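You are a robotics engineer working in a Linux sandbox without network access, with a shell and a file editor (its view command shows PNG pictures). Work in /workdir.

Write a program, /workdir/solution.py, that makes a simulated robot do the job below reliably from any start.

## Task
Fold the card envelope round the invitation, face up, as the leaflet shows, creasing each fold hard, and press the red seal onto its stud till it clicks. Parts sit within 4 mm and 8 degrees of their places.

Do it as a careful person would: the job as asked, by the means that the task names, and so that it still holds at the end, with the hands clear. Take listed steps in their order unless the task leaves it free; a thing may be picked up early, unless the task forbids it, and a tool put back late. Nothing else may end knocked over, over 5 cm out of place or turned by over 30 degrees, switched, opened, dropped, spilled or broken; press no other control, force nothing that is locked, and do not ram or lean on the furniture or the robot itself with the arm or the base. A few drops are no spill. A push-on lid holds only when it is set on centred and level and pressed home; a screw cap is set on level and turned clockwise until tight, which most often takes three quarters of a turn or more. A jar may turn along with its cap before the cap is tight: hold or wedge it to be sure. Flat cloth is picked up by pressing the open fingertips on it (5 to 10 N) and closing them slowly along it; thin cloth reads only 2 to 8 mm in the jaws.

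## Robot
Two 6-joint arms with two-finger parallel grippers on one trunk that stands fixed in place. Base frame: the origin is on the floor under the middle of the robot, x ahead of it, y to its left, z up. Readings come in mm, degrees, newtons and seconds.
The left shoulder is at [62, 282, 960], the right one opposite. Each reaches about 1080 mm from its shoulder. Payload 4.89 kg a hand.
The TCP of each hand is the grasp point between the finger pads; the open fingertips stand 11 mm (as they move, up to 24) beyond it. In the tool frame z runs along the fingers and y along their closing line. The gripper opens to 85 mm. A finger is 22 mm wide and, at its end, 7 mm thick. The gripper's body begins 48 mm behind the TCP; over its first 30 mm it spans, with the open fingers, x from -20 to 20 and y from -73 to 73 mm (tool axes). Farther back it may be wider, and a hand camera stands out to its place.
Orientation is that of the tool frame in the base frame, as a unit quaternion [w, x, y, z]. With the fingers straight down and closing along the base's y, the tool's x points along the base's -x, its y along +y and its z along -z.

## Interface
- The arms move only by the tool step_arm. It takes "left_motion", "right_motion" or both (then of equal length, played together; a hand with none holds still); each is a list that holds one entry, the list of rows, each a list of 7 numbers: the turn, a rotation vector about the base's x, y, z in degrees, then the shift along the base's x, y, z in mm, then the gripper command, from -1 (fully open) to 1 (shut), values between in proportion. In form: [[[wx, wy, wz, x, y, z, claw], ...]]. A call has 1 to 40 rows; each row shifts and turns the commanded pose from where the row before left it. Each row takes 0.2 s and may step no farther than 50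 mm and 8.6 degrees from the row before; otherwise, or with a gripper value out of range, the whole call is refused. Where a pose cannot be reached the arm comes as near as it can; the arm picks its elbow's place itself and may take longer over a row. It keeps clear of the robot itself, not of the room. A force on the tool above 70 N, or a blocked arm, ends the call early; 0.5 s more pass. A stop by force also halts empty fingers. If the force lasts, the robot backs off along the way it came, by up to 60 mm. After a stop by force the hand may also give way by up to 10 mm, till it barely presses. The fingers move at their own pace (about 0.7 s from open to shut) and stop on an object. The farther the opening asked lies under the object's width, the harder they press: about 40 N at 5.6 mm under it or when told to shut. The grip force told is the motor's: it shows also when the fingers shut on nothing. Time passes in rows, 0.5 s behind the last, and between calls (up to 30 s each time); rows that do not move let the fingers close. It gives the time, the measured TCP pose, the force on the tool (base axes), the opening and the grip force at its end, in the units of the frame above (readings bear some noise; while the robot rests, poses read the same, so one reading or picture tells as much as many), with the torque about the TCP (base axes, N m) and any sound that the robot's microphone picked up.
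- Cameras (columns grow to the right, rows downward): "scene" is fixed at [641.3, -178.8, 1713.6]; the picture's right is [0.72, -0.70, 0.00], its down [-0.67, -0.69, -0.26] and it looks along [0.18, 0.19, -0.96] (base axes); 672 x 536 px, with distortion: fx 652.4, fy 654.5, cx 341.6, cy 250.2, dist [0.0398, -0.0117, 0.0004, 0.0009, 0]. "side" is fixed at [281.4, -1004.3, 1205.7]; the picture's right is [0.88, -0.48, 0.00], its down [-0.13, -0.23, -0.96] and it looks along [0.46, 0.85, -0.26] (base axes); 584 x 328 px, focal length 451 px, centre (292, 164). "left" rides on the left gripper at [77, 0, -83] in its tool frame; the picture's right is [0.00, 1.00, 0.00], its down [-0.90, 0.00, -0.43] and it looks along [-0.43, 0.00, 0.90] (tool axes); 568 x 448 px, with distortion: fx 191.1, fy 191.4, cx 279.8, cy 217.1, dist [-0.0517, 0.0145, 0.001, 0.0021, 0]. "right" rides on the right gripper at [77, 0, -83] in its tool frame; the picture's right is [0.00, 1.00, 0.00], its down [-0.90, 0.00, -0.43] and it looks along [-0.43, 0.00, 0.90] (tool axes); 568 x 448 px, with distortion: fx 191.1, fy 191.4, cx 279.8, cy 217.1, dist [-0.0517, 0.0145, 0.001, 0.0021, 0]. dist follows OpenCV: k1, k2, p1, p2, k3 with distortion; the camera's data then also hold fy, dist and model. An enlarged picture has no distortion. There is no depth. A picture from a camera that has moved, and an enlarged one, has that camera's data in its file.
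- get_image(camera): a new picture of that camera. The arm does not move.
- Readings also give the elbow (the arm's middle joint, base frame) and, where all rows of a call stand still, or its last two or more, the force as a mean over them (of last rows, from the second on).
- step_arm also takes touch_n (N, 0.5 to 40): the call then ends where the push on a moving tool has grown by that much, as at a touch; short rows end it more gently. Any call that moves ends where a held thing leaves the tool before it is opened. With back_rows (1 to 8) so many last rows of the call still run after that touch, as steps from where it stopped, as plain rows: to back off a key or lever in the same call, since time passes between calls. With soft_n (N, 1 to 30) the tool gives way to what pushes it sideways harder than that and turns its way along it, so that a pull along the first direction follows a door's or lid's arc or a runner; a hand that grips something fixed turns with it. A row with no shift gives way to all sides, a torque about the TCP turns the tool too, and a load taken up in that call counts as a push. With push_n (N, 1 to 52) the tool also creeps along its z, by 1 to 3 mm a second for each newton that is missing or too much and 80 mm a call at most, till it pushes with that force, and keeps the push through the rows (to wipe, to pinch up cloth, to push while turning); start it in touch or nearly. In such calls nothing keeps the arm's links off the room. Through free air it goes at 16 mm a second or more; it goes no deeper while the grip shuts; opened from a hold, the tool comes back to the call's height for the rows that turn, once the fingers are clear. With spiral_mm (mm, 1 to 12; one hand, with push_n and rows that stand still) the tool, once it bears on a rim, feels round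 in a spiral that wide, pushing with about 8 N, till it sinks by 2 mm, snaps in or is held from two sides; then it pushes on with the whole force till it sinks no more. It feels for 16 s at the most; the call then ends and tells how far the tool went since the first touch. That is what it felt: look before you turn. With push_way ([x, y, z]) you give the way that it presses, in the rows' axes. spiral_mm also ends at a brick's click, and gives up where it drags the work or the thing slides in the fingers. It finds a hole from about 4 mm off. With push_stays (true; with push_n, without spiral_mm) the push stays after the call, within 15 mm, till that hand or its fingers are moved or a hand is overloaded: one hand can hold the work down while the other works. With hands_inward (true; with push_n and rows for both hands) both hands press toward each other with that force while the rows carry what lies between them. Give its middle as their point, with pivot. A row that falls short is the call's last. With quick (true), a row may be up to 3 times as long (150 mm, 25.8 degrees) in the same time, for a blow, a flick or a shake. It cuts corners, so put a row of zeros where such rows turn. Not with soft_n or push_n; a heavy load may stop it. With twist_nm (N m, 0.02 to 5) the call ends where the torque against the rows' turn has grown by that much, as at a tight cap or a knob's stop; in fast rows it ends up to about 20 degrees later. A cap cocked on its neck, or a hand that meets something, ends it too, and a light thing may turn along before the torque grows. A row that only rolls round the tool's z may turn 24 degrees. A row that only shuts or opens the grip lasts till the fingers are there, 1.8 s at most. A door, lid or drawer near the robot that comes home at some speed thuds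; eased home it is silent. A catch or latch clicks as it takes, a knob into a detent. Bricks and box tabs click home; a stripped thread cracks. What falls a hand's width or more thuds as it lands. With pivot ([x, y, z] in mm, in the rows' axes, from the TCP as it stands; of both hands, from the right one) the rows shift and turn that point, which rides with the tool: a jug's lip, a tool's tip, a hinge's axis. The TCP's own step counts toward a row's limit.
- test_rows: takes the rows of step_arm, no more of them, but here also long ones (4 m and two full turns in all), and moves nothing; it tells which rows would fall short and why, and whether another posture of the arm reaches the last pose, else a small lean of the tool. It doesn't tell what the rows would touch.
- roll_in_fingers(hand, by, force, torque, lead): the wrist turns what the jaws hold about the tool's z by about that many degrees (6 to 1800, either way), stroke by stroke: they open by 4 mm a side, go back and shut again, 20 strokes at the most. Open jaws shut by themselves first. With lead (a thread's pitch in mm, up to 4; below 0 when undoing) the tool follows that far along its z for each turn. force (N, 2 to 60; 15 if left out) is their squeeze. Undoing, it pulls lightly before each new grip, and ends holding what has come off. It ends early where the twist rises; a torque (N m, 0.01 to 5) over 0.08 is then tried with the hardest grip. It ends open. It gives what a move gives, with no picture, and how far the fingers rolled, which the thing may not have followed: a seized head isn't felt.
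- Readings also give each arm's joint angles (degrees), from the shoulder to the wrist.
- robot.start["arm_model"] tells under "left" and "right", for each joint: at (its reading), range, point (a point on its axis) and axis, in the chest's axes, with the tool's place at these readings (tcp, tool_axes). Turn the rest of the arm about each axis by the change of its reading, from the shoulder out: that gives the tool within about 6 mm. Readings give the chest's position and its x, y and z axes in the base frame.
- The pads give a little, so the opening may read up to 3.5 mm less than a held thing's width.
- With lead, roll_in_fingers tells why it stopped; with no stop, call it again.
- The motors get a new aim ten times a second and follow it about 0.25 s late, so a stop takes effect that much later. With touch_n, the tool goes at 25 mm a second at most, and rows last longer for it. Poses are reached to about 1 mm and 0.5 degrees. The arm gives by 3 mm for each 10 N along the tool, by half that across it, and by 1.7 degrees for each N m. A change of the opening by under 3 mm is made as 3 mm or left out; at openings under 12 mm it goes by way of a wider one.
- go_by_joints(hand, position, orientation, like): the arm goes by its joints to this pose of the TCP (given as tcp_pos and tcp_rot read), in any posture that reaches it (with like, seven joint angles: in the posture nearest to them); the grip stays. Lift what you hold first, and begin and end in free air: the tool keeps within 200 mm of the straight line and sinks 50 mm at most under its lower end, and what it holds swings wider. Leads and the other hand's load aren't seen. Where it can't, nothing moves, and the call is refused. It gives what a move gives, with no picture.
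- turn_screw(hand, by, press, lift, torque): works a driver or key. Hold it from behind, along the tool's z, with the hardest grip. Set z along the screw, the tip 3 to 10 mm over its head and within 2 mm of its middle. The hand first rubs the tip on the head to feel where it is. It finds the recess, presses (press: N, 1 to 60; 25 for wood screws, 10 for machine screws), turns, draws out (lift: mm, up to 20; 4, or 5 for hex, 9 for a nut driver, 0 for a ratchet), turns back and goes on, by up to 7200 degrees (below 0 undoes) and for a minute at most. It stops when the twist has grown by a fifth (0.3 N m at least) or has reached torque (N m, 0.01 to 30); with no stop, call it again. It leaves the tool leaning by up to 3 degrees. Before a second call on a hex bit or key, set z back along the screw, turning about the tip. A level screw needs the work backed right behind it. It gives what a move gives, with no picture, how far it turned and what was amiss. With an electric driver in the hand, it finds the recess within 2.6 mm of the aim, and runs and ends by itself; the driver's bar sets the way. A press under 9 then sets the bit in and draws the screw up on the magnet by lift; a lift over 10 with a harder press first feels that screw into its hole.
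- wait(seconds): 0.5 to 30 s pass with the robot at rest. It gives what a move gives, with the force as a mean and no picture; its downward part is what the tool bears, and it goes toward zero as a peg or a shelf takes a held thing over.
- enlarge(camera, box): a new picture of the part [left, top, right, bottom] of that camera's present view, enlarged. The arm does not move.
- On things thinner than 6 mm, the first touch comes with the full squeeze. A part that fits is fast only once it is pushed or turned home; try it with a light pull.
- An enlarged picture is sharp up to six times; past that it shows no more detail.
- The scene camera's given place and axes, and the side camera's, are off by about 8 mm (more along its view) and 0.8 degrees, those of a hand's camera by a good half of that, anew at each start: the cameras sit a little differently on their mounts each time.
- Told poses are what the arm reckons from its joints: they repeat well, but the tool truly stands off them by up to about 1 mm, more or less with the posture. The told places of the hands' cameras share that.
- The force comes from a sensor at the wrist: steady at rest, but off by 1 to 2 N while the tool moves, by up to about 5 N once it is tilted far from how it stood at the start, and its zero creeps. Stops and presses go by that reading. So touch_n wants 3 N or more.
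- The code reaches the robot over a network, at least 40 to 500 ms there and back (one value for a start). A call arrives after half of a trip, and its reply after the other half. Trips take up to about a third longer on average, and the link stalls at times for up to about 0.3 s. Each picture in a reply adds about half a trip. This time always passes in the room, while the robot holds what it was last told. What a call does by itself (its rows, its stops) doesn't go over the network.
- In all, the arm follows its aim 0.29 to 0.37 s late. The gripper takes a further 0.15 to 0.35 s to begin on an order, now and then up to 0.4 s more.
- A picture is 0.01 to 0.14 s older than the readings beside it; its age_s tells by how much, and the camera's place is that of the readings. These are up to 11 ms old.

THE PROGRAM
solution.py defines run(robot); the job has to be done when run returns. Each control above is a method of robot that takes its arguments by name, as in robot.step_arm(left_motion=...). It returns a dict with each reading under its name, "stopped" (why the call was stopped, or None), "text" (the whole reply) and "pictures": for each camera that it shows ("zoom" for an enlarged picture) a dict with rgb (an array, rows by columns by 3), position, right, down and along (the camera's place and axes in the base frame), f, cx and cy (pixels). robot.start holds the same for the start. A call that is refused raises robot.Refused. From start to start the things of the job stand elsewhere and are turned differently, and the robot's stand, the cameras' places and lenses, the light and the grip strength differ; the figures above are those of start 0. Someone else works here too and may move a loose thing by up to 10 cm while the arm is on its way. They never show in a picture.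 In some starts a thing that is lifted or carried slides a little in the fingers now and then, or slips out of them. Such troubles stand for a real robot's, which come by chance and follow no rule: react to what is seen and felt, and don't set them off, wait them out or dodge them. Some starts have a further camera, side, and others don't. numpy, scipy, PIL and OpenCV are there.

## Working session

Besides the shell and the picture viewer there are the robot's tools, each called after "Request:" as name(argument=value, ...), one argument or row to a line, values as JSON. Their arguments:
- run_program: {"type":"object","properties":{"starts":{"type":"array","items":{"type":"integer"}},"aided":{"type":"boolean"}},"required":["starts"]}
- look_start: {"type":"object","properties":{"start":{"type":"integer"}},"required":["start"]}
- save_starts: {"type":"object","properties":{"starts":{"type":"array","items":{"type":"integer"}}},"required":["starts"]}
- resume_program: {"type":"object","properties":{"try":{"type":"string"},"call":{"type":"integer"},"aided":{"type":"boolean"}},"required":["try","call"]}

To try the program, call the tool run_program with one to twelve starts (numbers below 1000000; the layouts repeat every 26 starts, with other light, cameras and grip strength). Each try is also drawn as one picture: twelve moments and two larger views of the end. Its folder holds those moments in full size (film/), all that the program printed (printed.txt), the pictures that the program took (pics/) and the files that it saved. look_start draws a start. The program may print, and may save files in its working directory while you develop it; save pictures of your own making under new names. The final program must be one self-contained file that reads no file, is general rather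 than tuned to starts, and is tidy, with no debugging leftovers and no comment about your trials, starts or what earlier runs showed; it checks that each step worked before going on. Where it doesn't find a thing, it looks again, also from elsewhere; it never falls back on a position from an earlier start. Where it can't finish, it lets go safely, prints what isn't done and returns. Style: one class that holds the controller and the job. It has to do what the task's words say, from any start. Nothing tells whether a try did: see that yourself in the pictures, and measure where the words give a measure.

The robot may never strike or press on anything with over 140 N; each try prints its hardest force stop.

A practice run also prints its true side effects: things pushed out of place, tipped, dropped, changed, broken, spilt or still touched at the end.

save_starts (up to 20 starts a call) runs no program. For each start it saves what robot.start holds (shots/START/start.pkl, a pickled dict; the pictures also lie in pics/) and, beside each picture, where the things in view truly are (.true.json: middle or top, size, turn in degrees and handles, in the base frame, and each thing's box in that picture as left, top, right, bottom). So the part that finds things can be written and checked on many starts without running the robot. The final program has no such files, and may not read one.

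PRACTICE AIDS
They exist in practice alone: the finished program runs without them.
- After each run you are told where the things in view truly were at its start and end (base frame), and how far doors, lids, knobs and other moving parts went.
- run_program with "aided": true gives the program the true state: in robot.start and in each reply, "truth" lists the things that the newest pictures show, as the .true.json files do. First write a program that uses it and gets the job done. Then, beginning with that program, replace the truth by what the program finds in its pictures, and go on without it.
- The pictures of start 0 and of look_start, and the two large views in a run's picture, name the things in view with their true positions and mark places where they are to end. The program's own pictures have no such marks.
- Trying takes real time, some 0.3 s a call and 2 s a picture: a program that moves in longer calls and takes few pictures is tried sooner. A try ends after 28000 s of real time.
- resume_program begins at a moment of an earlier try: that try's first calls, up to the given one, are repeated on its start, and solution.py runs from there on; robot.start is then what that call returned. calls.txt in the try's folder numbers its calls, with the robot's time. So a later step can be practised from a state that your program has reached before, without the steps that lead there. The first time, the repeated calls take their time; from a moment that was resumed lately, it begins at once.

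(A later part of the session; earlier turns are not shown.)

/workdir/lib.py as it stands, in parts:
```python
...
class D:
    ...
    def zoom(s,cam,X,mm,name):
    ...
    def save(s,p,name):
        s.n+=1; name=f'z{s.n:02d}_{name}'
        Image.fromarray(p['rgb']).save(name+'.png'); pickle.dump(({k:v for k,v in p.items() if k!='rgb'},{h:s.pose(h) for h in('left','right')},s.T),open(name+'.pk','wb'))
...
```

Request:
run_program(
  starts=[3012,3013,3014,3015,3016,3017,3018,3019,3020,3021,3022,3023],
)

```text
start 3012: the program ran to its end; ended at 530 s after 302 calls; force stops 0; side effects: none; picture: runs/043_start3012/film.png
truly, at the start (base frame, mm): card envelope middle [803.0, 61.0, 751.0], turned -92.0 degrees; thick invitation middle [797.0, -184.0, 789.0], turned -92.0 degrees; red seal middle [734.0, 318.0, 753.0], turned -54.0 degrees; card envelope long flap middle [698.0, 64.0, 761.0], turned to 13.6 degrees (shut 180.0, open 0.0); card envelope right flap middle [800.0, -22.0, 759.0], turned to 19.9 degrees (shut 180.0, open 0.0); envelope board middle [785.0, 61.0, 764.0], turned -92.0 degrees; card envelope left flap middle [806.0, 143.0, 759.0], turned to 19.9 degrees (shut 180.0, open 0.0); card envelope top flap middle [904.0, 57.0, 761.0], turned to 14.6 degrees (shut 180.0, open 0.0)
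truly, at the end (base frame, mm): card envelope middle [802.0, 61.0, 751.0], turned -92.0 degrees; thick invitation middle [802.0, 61.0, 752.0], turned -92.0 degrees; red seal middle [807.0, 61.0, 764.0], turned -53.0 degrees; card envelope left flap middle [803.0, 96.0, 754.0], turned to 179.7 degrees (shut 180.0, open 0.0); card envelope long flap middle [782.0, 62.0, 756.0], turned to 180.1 degrees (shut 180.0, open 0.0); card envelope top flap middle [827.0, 60.0, 758.0], turned to 179.7 degrees (shut 180.0, open 0.0); envelope board middle [786.0, 61.0, 764.0], turned -92.0 degrees; card envelope right flap middle [801.0, 27.0, 754.0], turned to 179.7 degrees (shut 180.0, open 0.0); yellow t-shirt middle [979.0, -474.0, 772.0], its own corners (two of the hem, then the upper outer ends) [[974.0, -394.0, 741.0], [983.0, -466.0, 741.0], [881.0, -523.0, 741.0], [1056.0, -419.0, 741.0]], the middle of its top edge [957.0, -557.0, 745.0], 20% lying open
truly, parts that move: card envelope long flap turns from 180 (shut) to 0 (open) degrees: 13.6 at the start, 13.6 to 180.1 on the way, 180.1 at the end; card envelope right flap turns from 180 (shut) to 0 (open) degrees: 19.9 at the start, 19.7 to 180.1 on the way, 179.7 at the end; card envelope left flap turns from 180 (shut) to 0 (open) degrees: 19.9 at the start, 19.9 to 180.1 on the way, 179.7 at the end; card envelope top flap turns from 180 (shut) to 0 (open) degrees: 14.6 at the start, 14.6 to 180.1 on the way, 179.7 at the end
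The envelope is folded and sealed.

start 3013: the program ran to its end; ended at 447 s after 310 calls; force stops 0; side effects: none; picture: runs/043_start3013/film.png
truly, at the start (base frame, mm): card envelope middle [855.0, 20.0, 751.0], turned -90.0 degrees; thick invitation middle [856.0, -225.0, 789.0], turned -90.0 degrees; red seal middle [830.0, 213.0, 753.0], turned 16.0 degrees; card envelope long flap middle [750.0, 20.0, 761.0], turned to 13.6 degrees (shut 180.0, open 0.0); card envelope left flap middle [856.0, 102.0, 759.0], turned to 19.9 degrees (shut 180.0, open 0.0); envelope board middle [837.0, 20.0, 764.0], turned -90.0 degrees; card envelope right flap middle [855.0, -63.0, 759.0], turned to 19.9 degrees (shut 180.0, open 0.0); yellow t-shirt middle [1029.0, -474.0, 772.0], its own corners (two of the hem, then the upper outer ends) [[1024.0, -394.0, 741.0], [1033.0, -466.0, 741.0], [931.0, -523.0, 741.0], [1106.0, -419.0, 741.0]], the middle of its top edge [1007.0, -557.0, 745.0], 20% lying open
truly, at the end (base frame, mm): card envelope middle [853.0, 20.0, 751.0], turned -89.0 degrees; thick invitation middle [853.0, 20.0, 752.0], turned -89.0 degrees; red seal middle [858.0, 20.0, 764.0], turned 18.0 degrees; card envelope left flap middle [853.0, 54.0, 754.0], turned to 179.7 degrees (shut 180.0, open 0.0); card envelope long flap middle [833.0, 19.0, 756.0], turned to 180.1 degrees (shut 180.0, open 0.0); card envelope top flap middle [878.0, 20.0, 758.0], turned to 179.7 degrees (shut 180.0, open 0.0); envelope board middle [838.0, 20.0, 764.0], turned -90.0 degrees; card envelope right flap middle [854.0, -15.0, 754.0], turned to 179.7 degrees (shut 180.0, open 0.0); envelope leaflet middle [1148.0, 108.0, 873.0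], turned -91.0 degrees; yellow t-shirt middle [1029.0, -474.0, 772.0], its own corners (two of the hem, then the upper outer ends) [[1024.0, -394.0, 741.0], [1033.0, -466.0, 741.0], [931.0, -523.0, 741.0], [1106.0, -419.0, 741.0]], the middle of its top edge [1007.0, -557.0, 745.0], 20% lying open
truly, parts that move: card envelope long flap turns from 180 (shut) to 0 (open) degrees: 13.6 at the start, 13.6 to 180.1 on the way, 180.1 at the end; card envelope left flap turns from 180 (shut) to 0 (open) degrees: 19.9 at the start, 19.9 to 180.1 on the way, 179.7 at the end; card envelope right flap turns from 180 (shut) to 0 (open) degrees: 19.9 at the start, 19.5 to 180.1 on the way, 179.7 at the end; card envelope top flap turns from 180 (shut) to 0 (open) degrees: 14.6 at the start, 14.6 to 180.1 on the way, 179.7 at the end
The envelope is folded and sealed.

start 3014: the program ran to its end; ended at 509 s after 316 calls; force stops 0; side effects: none; picture: runs/043_start3014/film.png
truly, at the start (base frame, mm): card envelope middle [815.0, 80.0, 751.0], turned -86.0 degrees; thick invitation middle [834.0, -165.0, 789.0], turned -86.0 degrees; red seal middle [759.0, 351.0, 753.0], turned 37.0 degrees; card envelope left flap middle [809.0, 162.0, 759.0], turned to 19.9 degrees (shut 180.0, open 0.0); card envelope long flap middle [709.0, 72.0, 761.0], turned to 13.6 degrees (shut 180.0, open 0.0); card envelope right flap middle [820.0, -3.0, 759.0], turned to 19.9 degrees (shut 180.0, open 0.0); envelope board middle [797.0, 78.0, 764.0], turned -86.0 degrees; card envelope top flap middle [915.0, 87.0, 761.0], turned to 14.6 degrees (shut 180.0, open 0.0)
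truly, at the end (base frame, mm): card envelope middle [813.0, 80.0, 751.0], turned -86.0 degrees; thick invitation middle [812.0, 80.0, 752.0], turned -86.0 degrees; red seal middle [818.0, 81.0, 764.0], turned 41.0 degrees; card envelope left flap middle [810.0, 115.0, 754.0], turned to 179.7 degrees (shut 180.0, open 0.0); card envelope long flap middle [793.0, 79.0, 756.0], turned to 180.1 degrees (shut 180.0, open 0.0); card envelope top flap middle [838.0, 82.0, 758.0], turned to 179.7 degrees (shut 180.0, open 0.0); envelope board middle [797.0, 79.0, 764.0], turned -86.0 degrees; card envelope right flap middle [816.0, 46.0, 754.0], turned to 179.7 degrees (shut 180.0, open 0.0); yellow t-shirt middle [979.0, -474.0, 772.0], its own corners (two of the hem, then the upper outer ends) [[974.0, -394.0, 741.0], [983.0, -466.0, 741.0], [881.0, -523.0, 741.0], [1056.0, -419.0, 741.0]], the middle of its top edge [957.0, -557.0, 745.0], 20% lying open
truly, parts that move: card envelope left flap turns from 180 (shut) to 0 (open) degrees: 19.9 at the start, 19.9 to 180.1 on the way, 179.7 at the end; card envelope long flap turns from 180 (shut) to 0 (open) degrees: 13.6 at the start, 13.6 to 180.1 on the way, 180.1 at the end; card envelope right flap turns from 180 (shut) to 0 (open) degrees: 19.9 at the start, 19.9 to 180.1 on the way, 179.7 at the end; card envelope top flap turns from 180 (shut) to 0 (open) degrees: 14.6 at the start, 14.6 to 180.1 on the way, 179.7 at the end
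press the seal on: the seal has moved
The envelope is folded and sealed.

start 3015: the program ran to its end; ended at 525 s after 308 calls; force stops 0; side effects: none; picture: runs/043_start3015/film.png
truly, at the start (base frame, mm): card envelope middle [806.0, 63.0, 751.0], turned -90.0 degrees; thick invitation middle [806.0, -182.0, 789.0], turned -90.0 degrees; red seal middle [758.0, 365.0, 753.0], turned -145.0 degrees; card envelope right flap middle [805.0, -20.0, 759.0], turned to 19.9 degrees (shut 180.0, open 0.0); card envelope left flap middle [806.0, 145.0, 759.0], turned to 19.9 degrees (shut 180.0, open 0.0); card envelope long flap middle [700.0, 63.0, 761.0], turned to 13.6 degrees (shut 180.0, open 0.0); envelope board middle [788.0, 63.0, 764.0], turned -90.0 degrees
truly, at the end (base frame, mm): card envelope middle [805.0, 63.0, 751.0], turned -90.0 degrees; thick invitation middle [804.0, 63.0, 752.0], turned -90.0 degrees; red seal middle [810.0, 63.0, 764.0], turned -143.0 degrees; card envelope left flap middle [805.0, 97.0, 754.0], turned to 179.7 degrees (shut 180.0, open 0.0); card envelope long flap middle [785.0, 63.0, 756.0], turned to 180.1 degrees (shut 180.0, open 0.0); card envelope top flap middle [830.0, 63.0, 758.0], turned to 179.7 degrees (shut 180.0, open 0.0); envelope board middle [788.0, 63.0, 764.0], turned -90.0 degrees; card envelope right flap middle [805.0, 28.0, 754.0], turned to 179.7 degrees (shut 180.0, open 0.0); yellow t-shirt middle [979.0, -474.0, 772.0], its own corners (two of the hem, then the upper outer ends) [[974.0, -394.0, 741.0], [983.0, -466.0, 741.0], [881.0, -523.0, 741.0], [1056.0, -419.0, 741.0]], the middle of its top edge [957.0, -557.0, 745.0], 20% lying open; envelope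 leaflet middle [1131.0, 83.0, 873.0], turned -83.0 degrees
truly, parts that move: card envelope right flap turns from 180 (shut) to 0 (open) degrees: 19.9 at the start, 19.8 to 180.1 on the way, 179.7 at the end; card envelope left flap turns from 180 (shut) to 0 (open) degrees: 19.9 at the start, 19.9 to 180.1 on the way, 179.7 at the end; card envelope long flap turns from 180 (shut) to 0 (open) degrees: 13.6 at the start, 13.6 to 180.1 on the way, 180.1 at the end; card envelope top flap turns from 180 (shut) to 0 (open) degrees: 14.6 at the start, 14.6 to 180.1 on the way, 179.7 at the end
The envelope is folded and sealed.

start 3016: the program ran to its end; ended at 516 s after 306 calls; force stops 0; side effects: none; picture: runs/043_start3016/film.png
truly, at the start (base frame, mm): card envelope middle [805.0, 27.0, 751.0], turned -89.0 degrees; thick invitation middle [812.0, -218.0, 789.0], turned -89.0 degrees; red seal middle [782.0, 216.0, 753.0], turned -20.0 degrees; card envelope left flap middle [804.0, 109.0, 759.0], turned to 19.9 degrees (shut 180.0, open 0.0); card envelope long flap middle [700.0, 25.0, 761.0], turned to 13.6 degrees (shut 180.0, open 0.0); card envelope right flap middle [807.0, -56.0, 759.0], turned to 19.9 degrees (shut 180.0, open 0.0)
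truly, at the end (base frame, mm): card envelope middle [804.0, 27.0, 751.0], turned -88.0 degrees; thick invitation middle [804.0, 26.0, 752.0], turned -88.0 degrees; red seal middle [809.0, 27.0, 764.0], turned -18.0 degrees; card envelope left flap middle [803.0, 61.0, 754.0], turned to 179.7 degrees (shut 180.0, open 0.0); card envelope long flap middle [784.0, 26.0, 756.0], turned to 180.1 degrees (shut 180.0, open 0.0); card envelope top flap middle [829.0, 27.0, 758.0], turned to 179.7 degrees (shut 180.0, open 0.0); envelope board middle [788.0, 27.0, 764.0], turned -89.0 degrees; card envelope right flap middle [805.0, -8.0, 754.0], turned to 179.7 degrees (shut 180.0, open 0.0); yellow t-shirt middle [979.0, -474.0, 772.0], its own corners (two of the hem, then the upper outer ends) [[974.0, -394.0, 741.0], [983.0, -466.0, 741.0], [881.0, -523.0, 741.0], [1056.0, -419.0, 741.0]], the middle of its top edge [957.0, -557.0, 745.0], 20% lying open
truly, parts that move: card envelope left flap turns from 180 (shut) to 0 (open) degrees: 19.9 at the start, 19.9 to 180.1 on the way, 179.7 at the end; card envelope long flap turns from 180 (shut) to 0 (open) degrees: 13.6 at the start, 13.6 to 180.1 on the way, 180.1 at the end; card envelope right flap turns from 180 (shut) to 0 (open) degrees: 19.9 at the start, 19.5 to 180.1 on the way, 179.7 at the end; card envelope top flap turns from 180 (shut) to 0 (open) degrees: 14.6 at the start, 14.6 to 180.1 on the way, 179.7 at the end
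The envelope is folded and sealed.

start 3017: the program ran to its end; ended at 435 s after 303 calls; force stops 0; side effects: none; picture: runs/043_start3017/film.png
truly, at the start (base frame, mm): card envelope middle [814.0, 42.0, 751.0], turned -90.0 degrees; thick invitation middle [815.0, -203.0, 789.0], turned -90.0 degrees; red seal middle [769.0, 350.0, 753.0], turned -51.0 degrees; card envelope left flap middle [814.0, 124.0, 759.0], turned to 19.9 degrees (shut 180.0, open 0.0); card envelope long flap middle [708.0, 42.0, 761.0], turned to 13.6 degrees (shut 180.0, open 0.0); envelope board middle [796.0, 42.0, 764.0], turned -90.0 degrees
truly, at the end (base frame, mm): card envelope middle [813.0, 43.0, 751.0], turned -90.0 degrees; thick invitation middle [812.0, 42.0, 752.0], turned -90.0 degrees; red seal middle [818.0, 43.0, 764.0], turned -51.0 degrees; card envelope left flap middle [813.0, 77.0, 754.0], turned to 179.7 degrees (shut 180.0, open 0.0); card envelope long flap middle [793.0, 42.0, 756.0], turned to 180.1 degrees (shut 180.0, open 0.0); card envelope top flap middle [838.0, 42.0, 758.0], turned to 179.7 degrees (shut 180.0, open 0.0); envelope board middle [796.0, 42.0, 764.0], turned -90.0 degrees; card envelope right flap middle [813.0, 8.0, 754.0], turned to 179.7 degrees (shut 180.0, open 0.0); yellow t-shirt middle [979.0, -474.0, 772.0], its own corners (two of the hem, then the upper outer ends) [[974.0, -394.0, 741.0], [983.0, -466.0, 741.0], [881.0, -523.0, 741.0], [1056.0, -419.0, 741.0]], the middle of its top edge [957.0, -557.0, 745.0], 20% lying open; envelope leaflet middle [1120.0, -9.0, 873.0], turned -94.0 degrees
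truly, parts that move: card envelope left flap turns from 180 (shut) to 0 (open) degrees: 19.9 at the start, 19.9 to 180.1 on the way, 179.7 at the end; card envelope long flap turns from 180 (shut) to 0 (open) degrees: 13.6 at the start, 13.6 to 180.1 on the way, 180.1 at the end; card envelope top flap turns from 180 (shut) to 0 (open) degrees: 14.6 at the start, 14.6 to 180.1 on the way, 179.7 at the end; card envelope right flap turns from 180 (shut) to 0 (open) degrees: 19.9 at the start, 19.9 to 180.1 on the way, 179.7 at the end
The envelope is folded and sealed.

start 3018: the program ran to its end; ended at 448 s after 301 calls; force stops 0; side effects: none; picture: runs/043_start3018/film.png
truly, at the start (base frame, mm): card envelope middle [855.0, 143.0, 751.0], turned -89.0 degrees; thick invitation middle [861.0, -102.0, 789.0], turned -89.0 degrees; red seal middle [819.0, 406.0, 753.0], turned 77.0 degrees; card envelope long flap middle [749.0, 141.0, 761.0], turned to 13.6 degrees (shut 180.0, open 0.0); card envelope right flap middle [856.0, 60.0, 759.0], turned to 19.9 degrees (shut 180.0, open 0.0)
truly, at the end (base frame, mm): card envelope middle [854.0, 143.0, 751.0], turned -88.0 degrees; thick invitation middle [853.0, 143.0, 752.0], turned -89.0 degrees; red seal middle [859.0, 143.0, 764.0], turned 77.0 degrees; card envelope left flap middle [853.0, 178.0, 754.0], turned to 179.7 degrees (shut 180.0, open 0.0); card envelope long flap middle [834.0, 143.0, 756.0], turned to 180.1 degrees (shut 180.0, open 0.0); card envelope top flap middle [879.0, 143.0, 758.0], turned to 179.7 degrees (shut 180.0, open 0.0); envelope board middle [837.0, 143.0, 764.0], turned -89.0 degrees; card envelope right flap middle [855.0,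 108.0, 754.0], turned to 179.7 degrees (shut 180.0, open 0.0); yellow t-shirt middle [1029.0, -374.0, 772.0], its own corners (two of the hem, then the upper outer ends) [[1024.0, -294.0, 741.0], [1033.0, -366.0, 741.0], [931.0, -423.0, 741.0], [1106.0, -319.0, 741.0]], the middle of its top edge [1007.0, -457.0, 745.0], 20% lying open; envelope leaflet middle [1169.0, 179.0, 873.0], turned -84.0 degrees
truly, parts that move: card envelope long flap turns from 180 (shut) to 0 (open) degrees: 13.6 at the start, 13.6 to 180.1 on the way, 180.1 at the end; card envelope right flap turns from 180 (shut) to 0 (open) degrees: 19.9 at the start, 19.4 to 180.1 on the way, 179.7 at the end; card envelope left flap turns from 180 (shut) to 0 (open) degrees: 19.9 at the start, 19.9 to 180.1 on the way, 179.7 at the end; card envelope top flap turns from 180 (shut) to 0 (open) degrees: 14.6 at the start, 14.6 to 180.1 on the way, 179.7 at the end
The envelope is folded and sealed.

start 3019: the program ran to its end; ended at 452 s after 307 calls; force stops 0; side effects: none; picture: runs/043_start3019/film.png
truly, at the start (base frame, mm): card envelope middle [855.0, 80.0, 751.0], turned -91.0 degrees; thick invitation middle [851.0, -165.0, 789.0], turned -91.0 degrees; red seal middle [858.0, 385.0, 753.0], turned 107.0 degrees; card envelope left flap middle [857.0, 162.0, 759.0], turned to 19.9 degrees (shut 180.0, open 0.0); card envelope long flap middle [750.0, 82.0, 761.0], turned to 13.6 degrees (shut 180.0, open 0.0); envelope board middle [837.0, 80.0, 764.0], turned -91.0 degrees; card envelope top flap middle [956.0, 77.0, 761.0], turned to 14.6 degrees (shut 180.0, open 0.0); card envelope right flap middle [853.0, -3.0, 759.0], turned to 19.9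 degrees (shut 180.0, open 0.0)
truly, at the end (base frame, mm): card envelope middle [855.0, 80.0, 751.0], turned -92.0 degrees; thick invitation middle [856.0, 79.0, 752.0], turned -93.0 degrees; red seal middle [860.0, 79.0, 764.0], turned 104.0 degrees; card envelope left flap middle [856.0, 114.0, 754.0], turned to 179.7 degrees (shut 180.0, open 0.0); card envelope long flap middle [835.0, 80.0, 756.0], turned to 180.1 degrees (shut 180.0, open 0.0); card envelope top flap middle [880.0, 78.0, 758.0], turned to 179.7 degrees (shut 180.0, open 0.0); envelope board middle [837.0, 80.0, 764.0], turned -91.0 degrees; card envelope right flap middle [854.0, 45.0, 754.0], turned to 179.7 degrees (shut 180.0, open 0.0); yellow t-shirt middle [1029.0, -424.0, 772.0], its own corners (two of the hem, then the upper outer ends) [[1024.0, -344.0, 741.0], [1033.0, -416.0, 741.0], [931.0, -473.0, 741.0], [1106.0, -369.0, 741.0]], the middle of its top edge [1007.0, -507.0, 745.0], 20% lying open
truly, parts that move: card envelope left flap turns from 180 (shut) to 0 (open) degrees: 19.9 at the start, 19.9 to 180.1 on the way, 179.7 at the end; card envelope long flap turns from 180 (shut) to 0 (open) degrees: 13.6 at the start, 13.6 to 180.1 on the way, 180.1 at the end; card envelope top flap turns from 180 (shut) to 0 (open) degrees: 14.6 at the start, 14.6 to 180.1 on the way, 179.7 at the end; card envelope right flap turns from 180 (shut) to 0 (open) degrees: 19.9 at the start, 19.3 to 180.1 on the way, 179.7 at the end
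The envelope is folded and sealed.

start 3020: the program ran to its end; ended at 452 s after 311 calls; force stops 0; side effects: none; picture: runs/043_start3020/film.png
truly, at the start (base frame, mm): card envelope middle [816.0, 19.0, 751.0], turned -91.0 degrees; thick invitation middle [812.0, -226.0, 789.0], turned -91.0 degrees; red seal middle [810.0, 302.0, 753.0], turned 123.0 degrees; card envelope long flap middle [711.0, 22.0, 761.0], turned to 13.6 degrees (shut 180.0, open 0.0); card envelope left flap middle [818.0, 102.0, 759.0], turned to 19.9 degrees (shut 180.0, open 0.0); card envelope right flap middle [814.0, -63.0, 759.0], turned to 19.9 degrees (shut 180.0, open 0.0); envelope board middle [798.0, 20.0, 764.0], turned -91.0 degrees
truly, at the end (base frame, mm): card envelope middle [815.0, 19.0, 751.0], turned -91.0 degrees; thick invitation middle [815.0, 18.0, 752.0], turned -90.0 degrees; red seal middle [820.0, 19.0, 764.0], turned 124.0 degrees; card envelope left flap middle [815.0, 54.0, 754.0], turned to 179.7 degrees (shut 180.0, open 0.0); card envelope long flap middle [795.0, 19.0, 756.0], turned to 180.1 degrees (shut 180.0, open 0.0); card envelope top flap middle [840.0, 18.0, 758.0], turned to 179.7 degrees (shut 180.0, open 0.0); envelope board middle [799.0, 20.0, 764.0], turned -91.0 degrees; card envelope right flap middle [814.0, -16.0, 754.0], turned to 179.7 degrees (shut 180.0, open 0.0); yellow t-shirt middle [979.0, -474.0, 772.0], its own corners (two of the hem, then the upper outer ends) [[974.0, -394.0, 741.0], [983.0, -466.0, 741.0], [881.0, -523.0, 741.0], [1056.0, -419.0, 741.0]], the middle of its top edge [957.0, -557.0, 745.0], 20% lying open; envelope leaflet middle [1131.0, -29.0, 873.0],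 turned -90.0 degrees
truly, parts that move: card envelope long flap turns from 180 (shut) to 0 (open) degrees: 13.6 at the start, 13.6 to 180.1 on the way, 180.1 at the end; card envelope left flap turns from 180 (shut) to 0 (open) degrees: 19.9 at the start, 19.6 to 180.1 on the way, 179.7 at the end; card envelope right flap turns from 180 (shut) to 0 (open) degrees: 19.9 at the start, 19.9 to 180.1 on the way, 179.7 at the end; card envelope top flap turns from 180 (shut) to 0 (open) degrees: 14.6 at the start, 14.6 to 180.1 on the way, 179.7 at the end
The envelope is folded and sealed.

start 3021: the program ran to its end; ended at 428 s after 305 calls; force stops 0; side effects: none; picture: runs/043_start3021/film.png
truly, at the start (base frame, mm): card envelope middle [819.0, 46.0, 751.0], turned -90.0 degrees; thick invitation middle [823.0, -199.0, 789.0], turned -90.0 degrees; red seal middle [756.0, 318.0, 753.0], turned -126.0 degrees; card envelope right flap middle [820.0, -36.0, 759.0], turned to 19.9 degrees (shut 180.0, open 0.0); card envelope long flap middle [714.0, 46.0, 761.0], turned to 13.6 degrees (shut 180.0, open 0.0); card envelope left flap middle [819.0, 129.0, 759.0], turned to 19.9 degrees (shut 180.0, open 0.0); envelope board middle [801.0, 46.0, 764.0], turned -90.0 degrees; yellow t-shirt middle [979.0, -474.0, 772.0], its own corners (two of the hem, then the upper outer ends) [[974.0, -394.0, 741.0], [983.0, -466.0, 741.0], [881.0, -523.0, 741.0], [1056.0, -419.0, 741.0]], the middle of its top edge [957.0, -557.0, 745.0], 20% lying open
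truly, at the end (base frame, mm): card envelope middle [818.0, 46.0, 751.0], turned -89.0 degrees; thick invitation middle [818.0, 46.0, 752.0], turned -90.0 degrees; red seal middle [823.0, 46.0, 764.0], turned -125.0 degrees; card envelope left flap middle [818.0, 81.0, 754.0], turned to 179.7 degrees (shut 180.0, open 0.0); card envelope long flap middle [798.0, 46.0, 756.0], turned to 180.1 degrees (shut 180.0, open 0.0); card envelope top flap middle [843.0, 46.0, 758.0], turned to 179.7 degrees (shut 180.0, open 0.0); envelope board middle [802.0, 46.0, 764.0], turned -90.0 degrees; card envelope right flap middle [819.0, 12.0, 754.0], turned to 179.7 degrees (shut 180.0, open 0.0); yellow t-shirt middle [979.0, -474.0, 772.0], its own corners (two of the hem, then the upper outer ends) [[974.0, -394.0, 741.0], [983.0, -466.0, 741.0], [881.0, -523.0, 741.0], [1056.0, -419.0, 741.0]], the middle of its top edge [957.0, -557.0, 745.0], 20% lying open; envelope leaflet middle [1109.0, -31.0, 873.0], turned -93.0 degrees
truly, parts that move: card envelope right flap turns from 180 (shut) to 0 (open) degrees: 19.9 at the start, 19.4 to 180.1 on the way, 179.7 at the end; card envelope long flap turns from 180 (shut) to 0 (open) degrees: 13.6 at the start, 13.6 to 180.1 on the way, 180.1 at the end; card envelope left flap turns from 180 (shut) to 0 (open) degrees: 19.9 at the start, 19.9 to 180.1 on the way, 179.7 at the end; card envelope top flap turns from 180 (shut) to 0 (open) degrees: 14.6 at the start, 14.6 to 180.1 on the way, 179.7 at the end
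The envelope is folded and sealed.

start 3022: the program ran to its end; ended at 572 s after 307 calls; force stops 0; side effects: none; picture: runs/043_start3022/film.png
truly, at the start (base frame, mm): card envelope middle [820.0, 51.0, 751.0], turned -92.0 degrees; thick invitation middle [814.0, -194.0, 789.0], turned -92.0 degrees; red seal middle [820.0, 362.0, 753.0], turned 146.0 degrees; card envelope long flap middle [714.0, 54.0, 761.0], turned to 13.6 degrees (shut 180.0, open 0.0); card envelope right flap middle [817.0, -31.0, 759.0], turned to 19.9 degrees (shut 180.0, open 0.0); card envelope left flap middle [822.0, 134.0, 759.0], turned to 19.9 degrees (shut 180.0, open 0.0); envelope board middle [802.0, 52.0, 764.0], turned -92.0 degrees
truly, at the end (base frame, mm): card envelope middle [819.0, 53.0, 751.0], turned -92.0 degrees; thick invitation middle [818.0, 53.0, 752.0], turned -93.0 degrees; red seal middle [824.0, 53.0, 764.0], turned 145.0 degrees; card envelope left flap middle [820.0, 87.0, 754.0], turned to 179.7 degrees (shut 180.0, open 0.0); card envelope long flap middle [799.0, 53.0, 756.0], turned to 180.1 degrees (shut 180.0, open 0.0); card envelope top flap middle [844.0, 52.0, 758.0], turned to 179.7 degrees (shut 180.0, open 0.0); envelope board middle [802.0, 52.0, 764.0], turned -92.0 degrees; card envelope right flap middle [817.0, 18.0, 754.0], turned to 179.7 degrees (shut 180.0, open 0.0); yellow t-shirt middle [979.0, -474.0, 772.0], its own corners (two of the hem, then the upper outer ends) [[974.0, -394.0, 741.0], [983.0, -466.0, 741.0], [881.0, -523.0, 741.0], [1056.0, -419.0, 741.0]], the middle of its top edge [957.0, -557.0, 745.0], 20% lying open; envelope leaflet middle [1111.0, -49.0, 873.0],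 turned -89.0 degrees
truly, parts that move: card envelope long flap turns from 180 (shut) to 0 (open) degrees: 13.6 at the start, 13.6 to 180.1 on the way, 180.1 at the end; card envelope right flap turns from 180 (shut) to 0 (open) degrees: 19.9 at the start, 19.7 to 180.1 on the way, 179.7 at the end; card envelope left flap turns from 180 (shut) to 0 (open) degrees: 19.9 at the start, 19.9 to 180.1 on the way, 179.7 at the end; card envelope top flap turns from 180 (shut) to 0 (open) degrees: 14.6 at the start, 14.6 to 180.1 on the way, 179.7 at the end
The envelope is folded and sealed.

start 3023: the program ran to its end; ended at 561 s after 306 calls; force stops 0; side effects: none; picture: runs/043_start3023/film.png
truly, at the start (base frame, mm): card envelope middle [809.0, 19.0, 751.0], turned -90.0 degrees; thick invitation middle [811.0, -226.0, 789.0], turned -90.0 degrees; red seal middle [755.0, 253.0, 753.0], turned 163.0 degrees; card envelope long flap middle [703.0, 19.0, 761.0], turned to 13.6 degrees (shut 180.0, open 0.0); card envelope left flap middle [808.0, 102.0, 759.0], turned to 19.9 degrees (shut 180.0, open 0.0); envelope board middle [791.0, 19.0, 764.0], turned -90.0 degrees
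truly, at the end (base frame, mm): card envelope middle [808.0, 19.0, 751.0], turned -90.0 degrees; thick invitation middle [808.0, 19.0, 752.0], turned -92.0 degrees; red seal middle [813.0, 19.0, 764.0], turned 162.0 degrees; card envelope left flap middle [808.0, 54.0, 754.0], turned to 179.7 degrees (shut 180.0, open 0.0); card envelope long flap middle [788.0, 19.0, 756.0], turned to 180.1 degrees (shut 180.0, open 0.0); card envelope top flap middle [833.0, 19.0, 758.0], turned to 179.7 degrees (shut 180.0, open 0.0); envelope board middle [791.0, 19.0, 764.0], turned -90.0 degrees; card envelope right flap middle [807.0, -15.0, 754.0], turned to 179.7 degrees (shut 180.0, open 0.0); yellow t-shirt middle [979.0, -474.0, 772.0], its own corners (two of the hem, then the upper outer ends) [[974.0, -394.0, 741.0], [983.0, -466.0, 741.0], [881.0, -523.0, 741.0], [1056.0, -419.0, 741.0]], the middle of its top edge [957.0, -557.0, 745.0], 20% lying open; envelope leaflet middle [1140.0, 78.0, 873.0], turned -89.0 degrees
truly, parts that move: card envelope long flap turns from 180 (shut) to 0 (open) degrees: 13.6 at the start, 13.6 to 180.1 on the way, 180.1 at the end; card envelope left flap turns from 180 (shut) to 0 (open) degrees: 19.9 at the start, 19.9 to 180.1 on the way, 179.7 at the end; card envelope top flap turns from 180 (shut) to 0 (open) degrees: 14.6 at the start, 14.6 to 180.1 on the way, 179.7 at the end; card envelope right flap turns from 180 (shut) to 0 (open) degrees: 19.9 at the start, 19.9 to 180.1 on the way, 179.7 at the end
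The envelope is folded and sealed.
```

```bash
cd /workdir && cmp solution.py main.py && cmp solution.py runs/043_start3023/solution.py && echo same; grep -n "open(\|pickle\|truth\|print(" solution.py; cat runs/04[23]_*/printed.txt | sort | uniq -c; cut -d' ' -f4- runs/04[23]_*/calls.txt | sort | uniq -c | sort -rn | head -5
python3 - <<'EOF'
from PIL import Image
import glob
ims=[]
for d in sorted(glob.glob('/workdir/runs/04[23]_*')):
    f=sorted(p for p in glob.glob(d+'/pics/*.png'))[-1]
    ims.append(Image.open(f).convert('RGB').resize((200,158)))
M=Image.new('RGB',(1200,632))
for i,im in enumerate(ims): M.paste(im,(i%6*200,i//6*158))
M.save('/workdir/view/ends.png'); print(len(ims), f)
EOF
ls runs/042_start3007/pics/*.png | tail -24 | xargs -n1 basename | tr '\n' ' '
```

```text
same
912:            print(f"{title}: {trouble}")
936:                print("Not done: " + ", ".join(title for title, _ in steps[number:]))
938:        print("The envelope is folded and sealed.")
     24 The envelope is folded and sealed.
      2 press the seal on: the seal has moved
   4974 step_arm
   2432 enlarge
24 /workdir/runs/043_start3023/pics/350_zoom.png
280_zoom.png 282_zoom.png 287_zoom.png 292_zoom.png 293_zoom.png 295_zoom.png 297_zoom.png 302_zoom.png 307_zoom.png 308_zoom.png 309_zoom.png 313_zoom.png 314_zoom.png 315_zoom.png 317_zoom.png 318_zoom.png 319_zoom.png 344_zoom.png 345_zoom.png 355_zoom.png 356_zoom.png 359_zoom.png 360_zoom.png 361_zoom.png 
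```

View /workdir/view/ends.png

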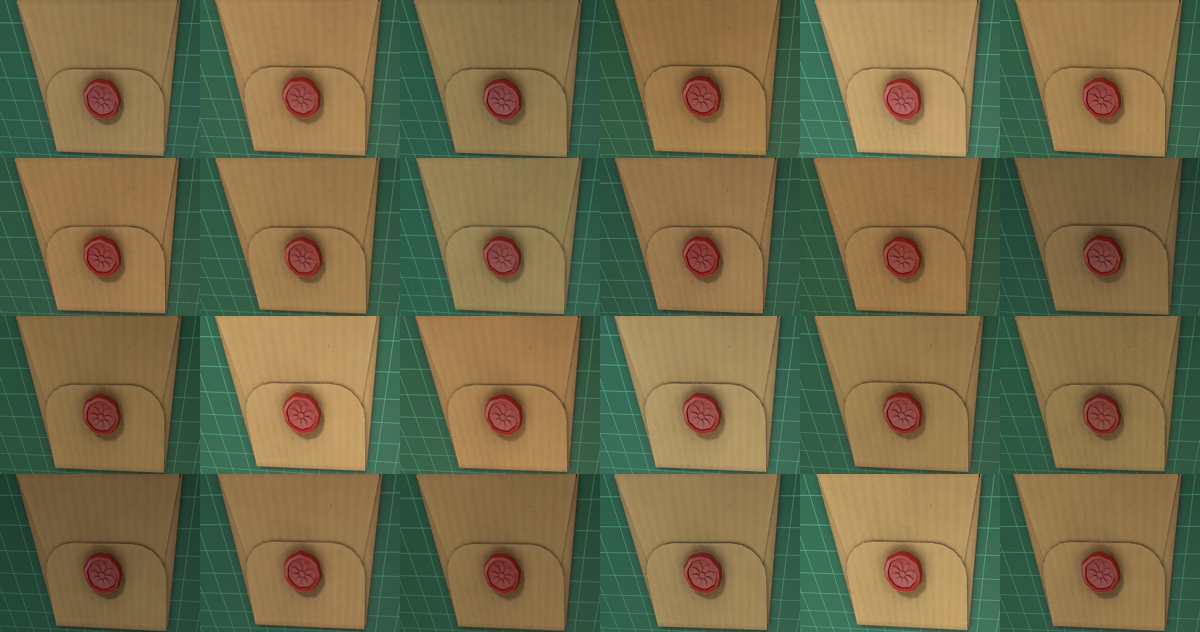

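```bash
cd /workdir && python3 - <<'EOF'
from PIL import Image, ImageDraw
import glob, os
M=Image.new('RGB',(1400,316))
for r,d in enumerate(['runs/042_start3007','runs/043_start3014']):
    fs=sorted(glob.glob(d+'/pics/*zoom.png'))
    seq=fs[-30:]
    n=[int(os.path.basename(f)[:3]) for f in fs]
    print(d,n[-30:])
    for i,f in enumerate(fs[-27:-20]):
        im=Image.open(f).convert('RGB').resize((200,158)); ImageDraw.Draw(im).text((3,3),os.path.basename(f)[:3],fill='white'); M.paste(im,(i*200,r*158))
M.save('view/moved.png')
EOF
```

```text
runs/042_start3007 [245, 246, 273, 274, 277, 278, 280, 282, 287, 292, 293, 295, 297, 302, 307, 308, 309, 313, 314, 315, 317, 318, 319, 344, 345, 355, 356, 359, 360, 361]
runs/043_start3014 [246, 247, 248, 275, 276, 279, 280, 282, 284, 289, 294, 296, 298, 303, 310, 311, 312, 316, 317, 318, 320, 322, 323, 342, 343, 352, 353, 357, 358, 359]
```

View /workdir/view/moved.png

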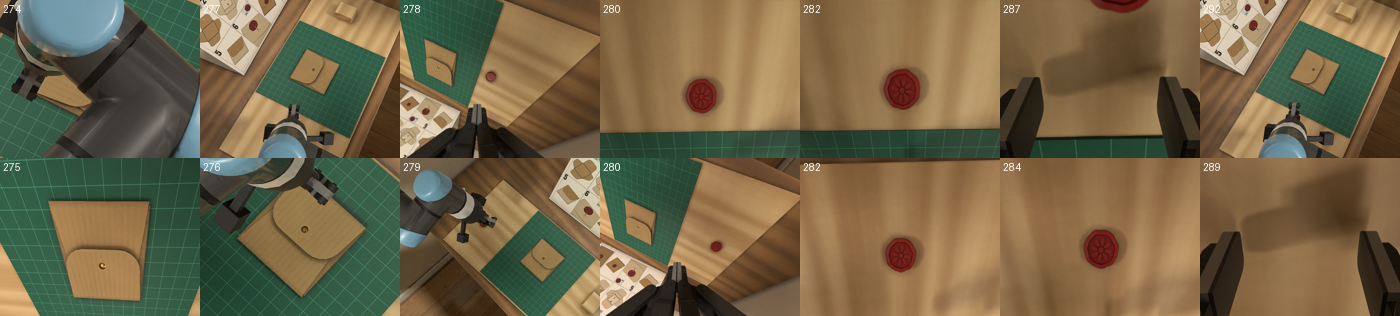

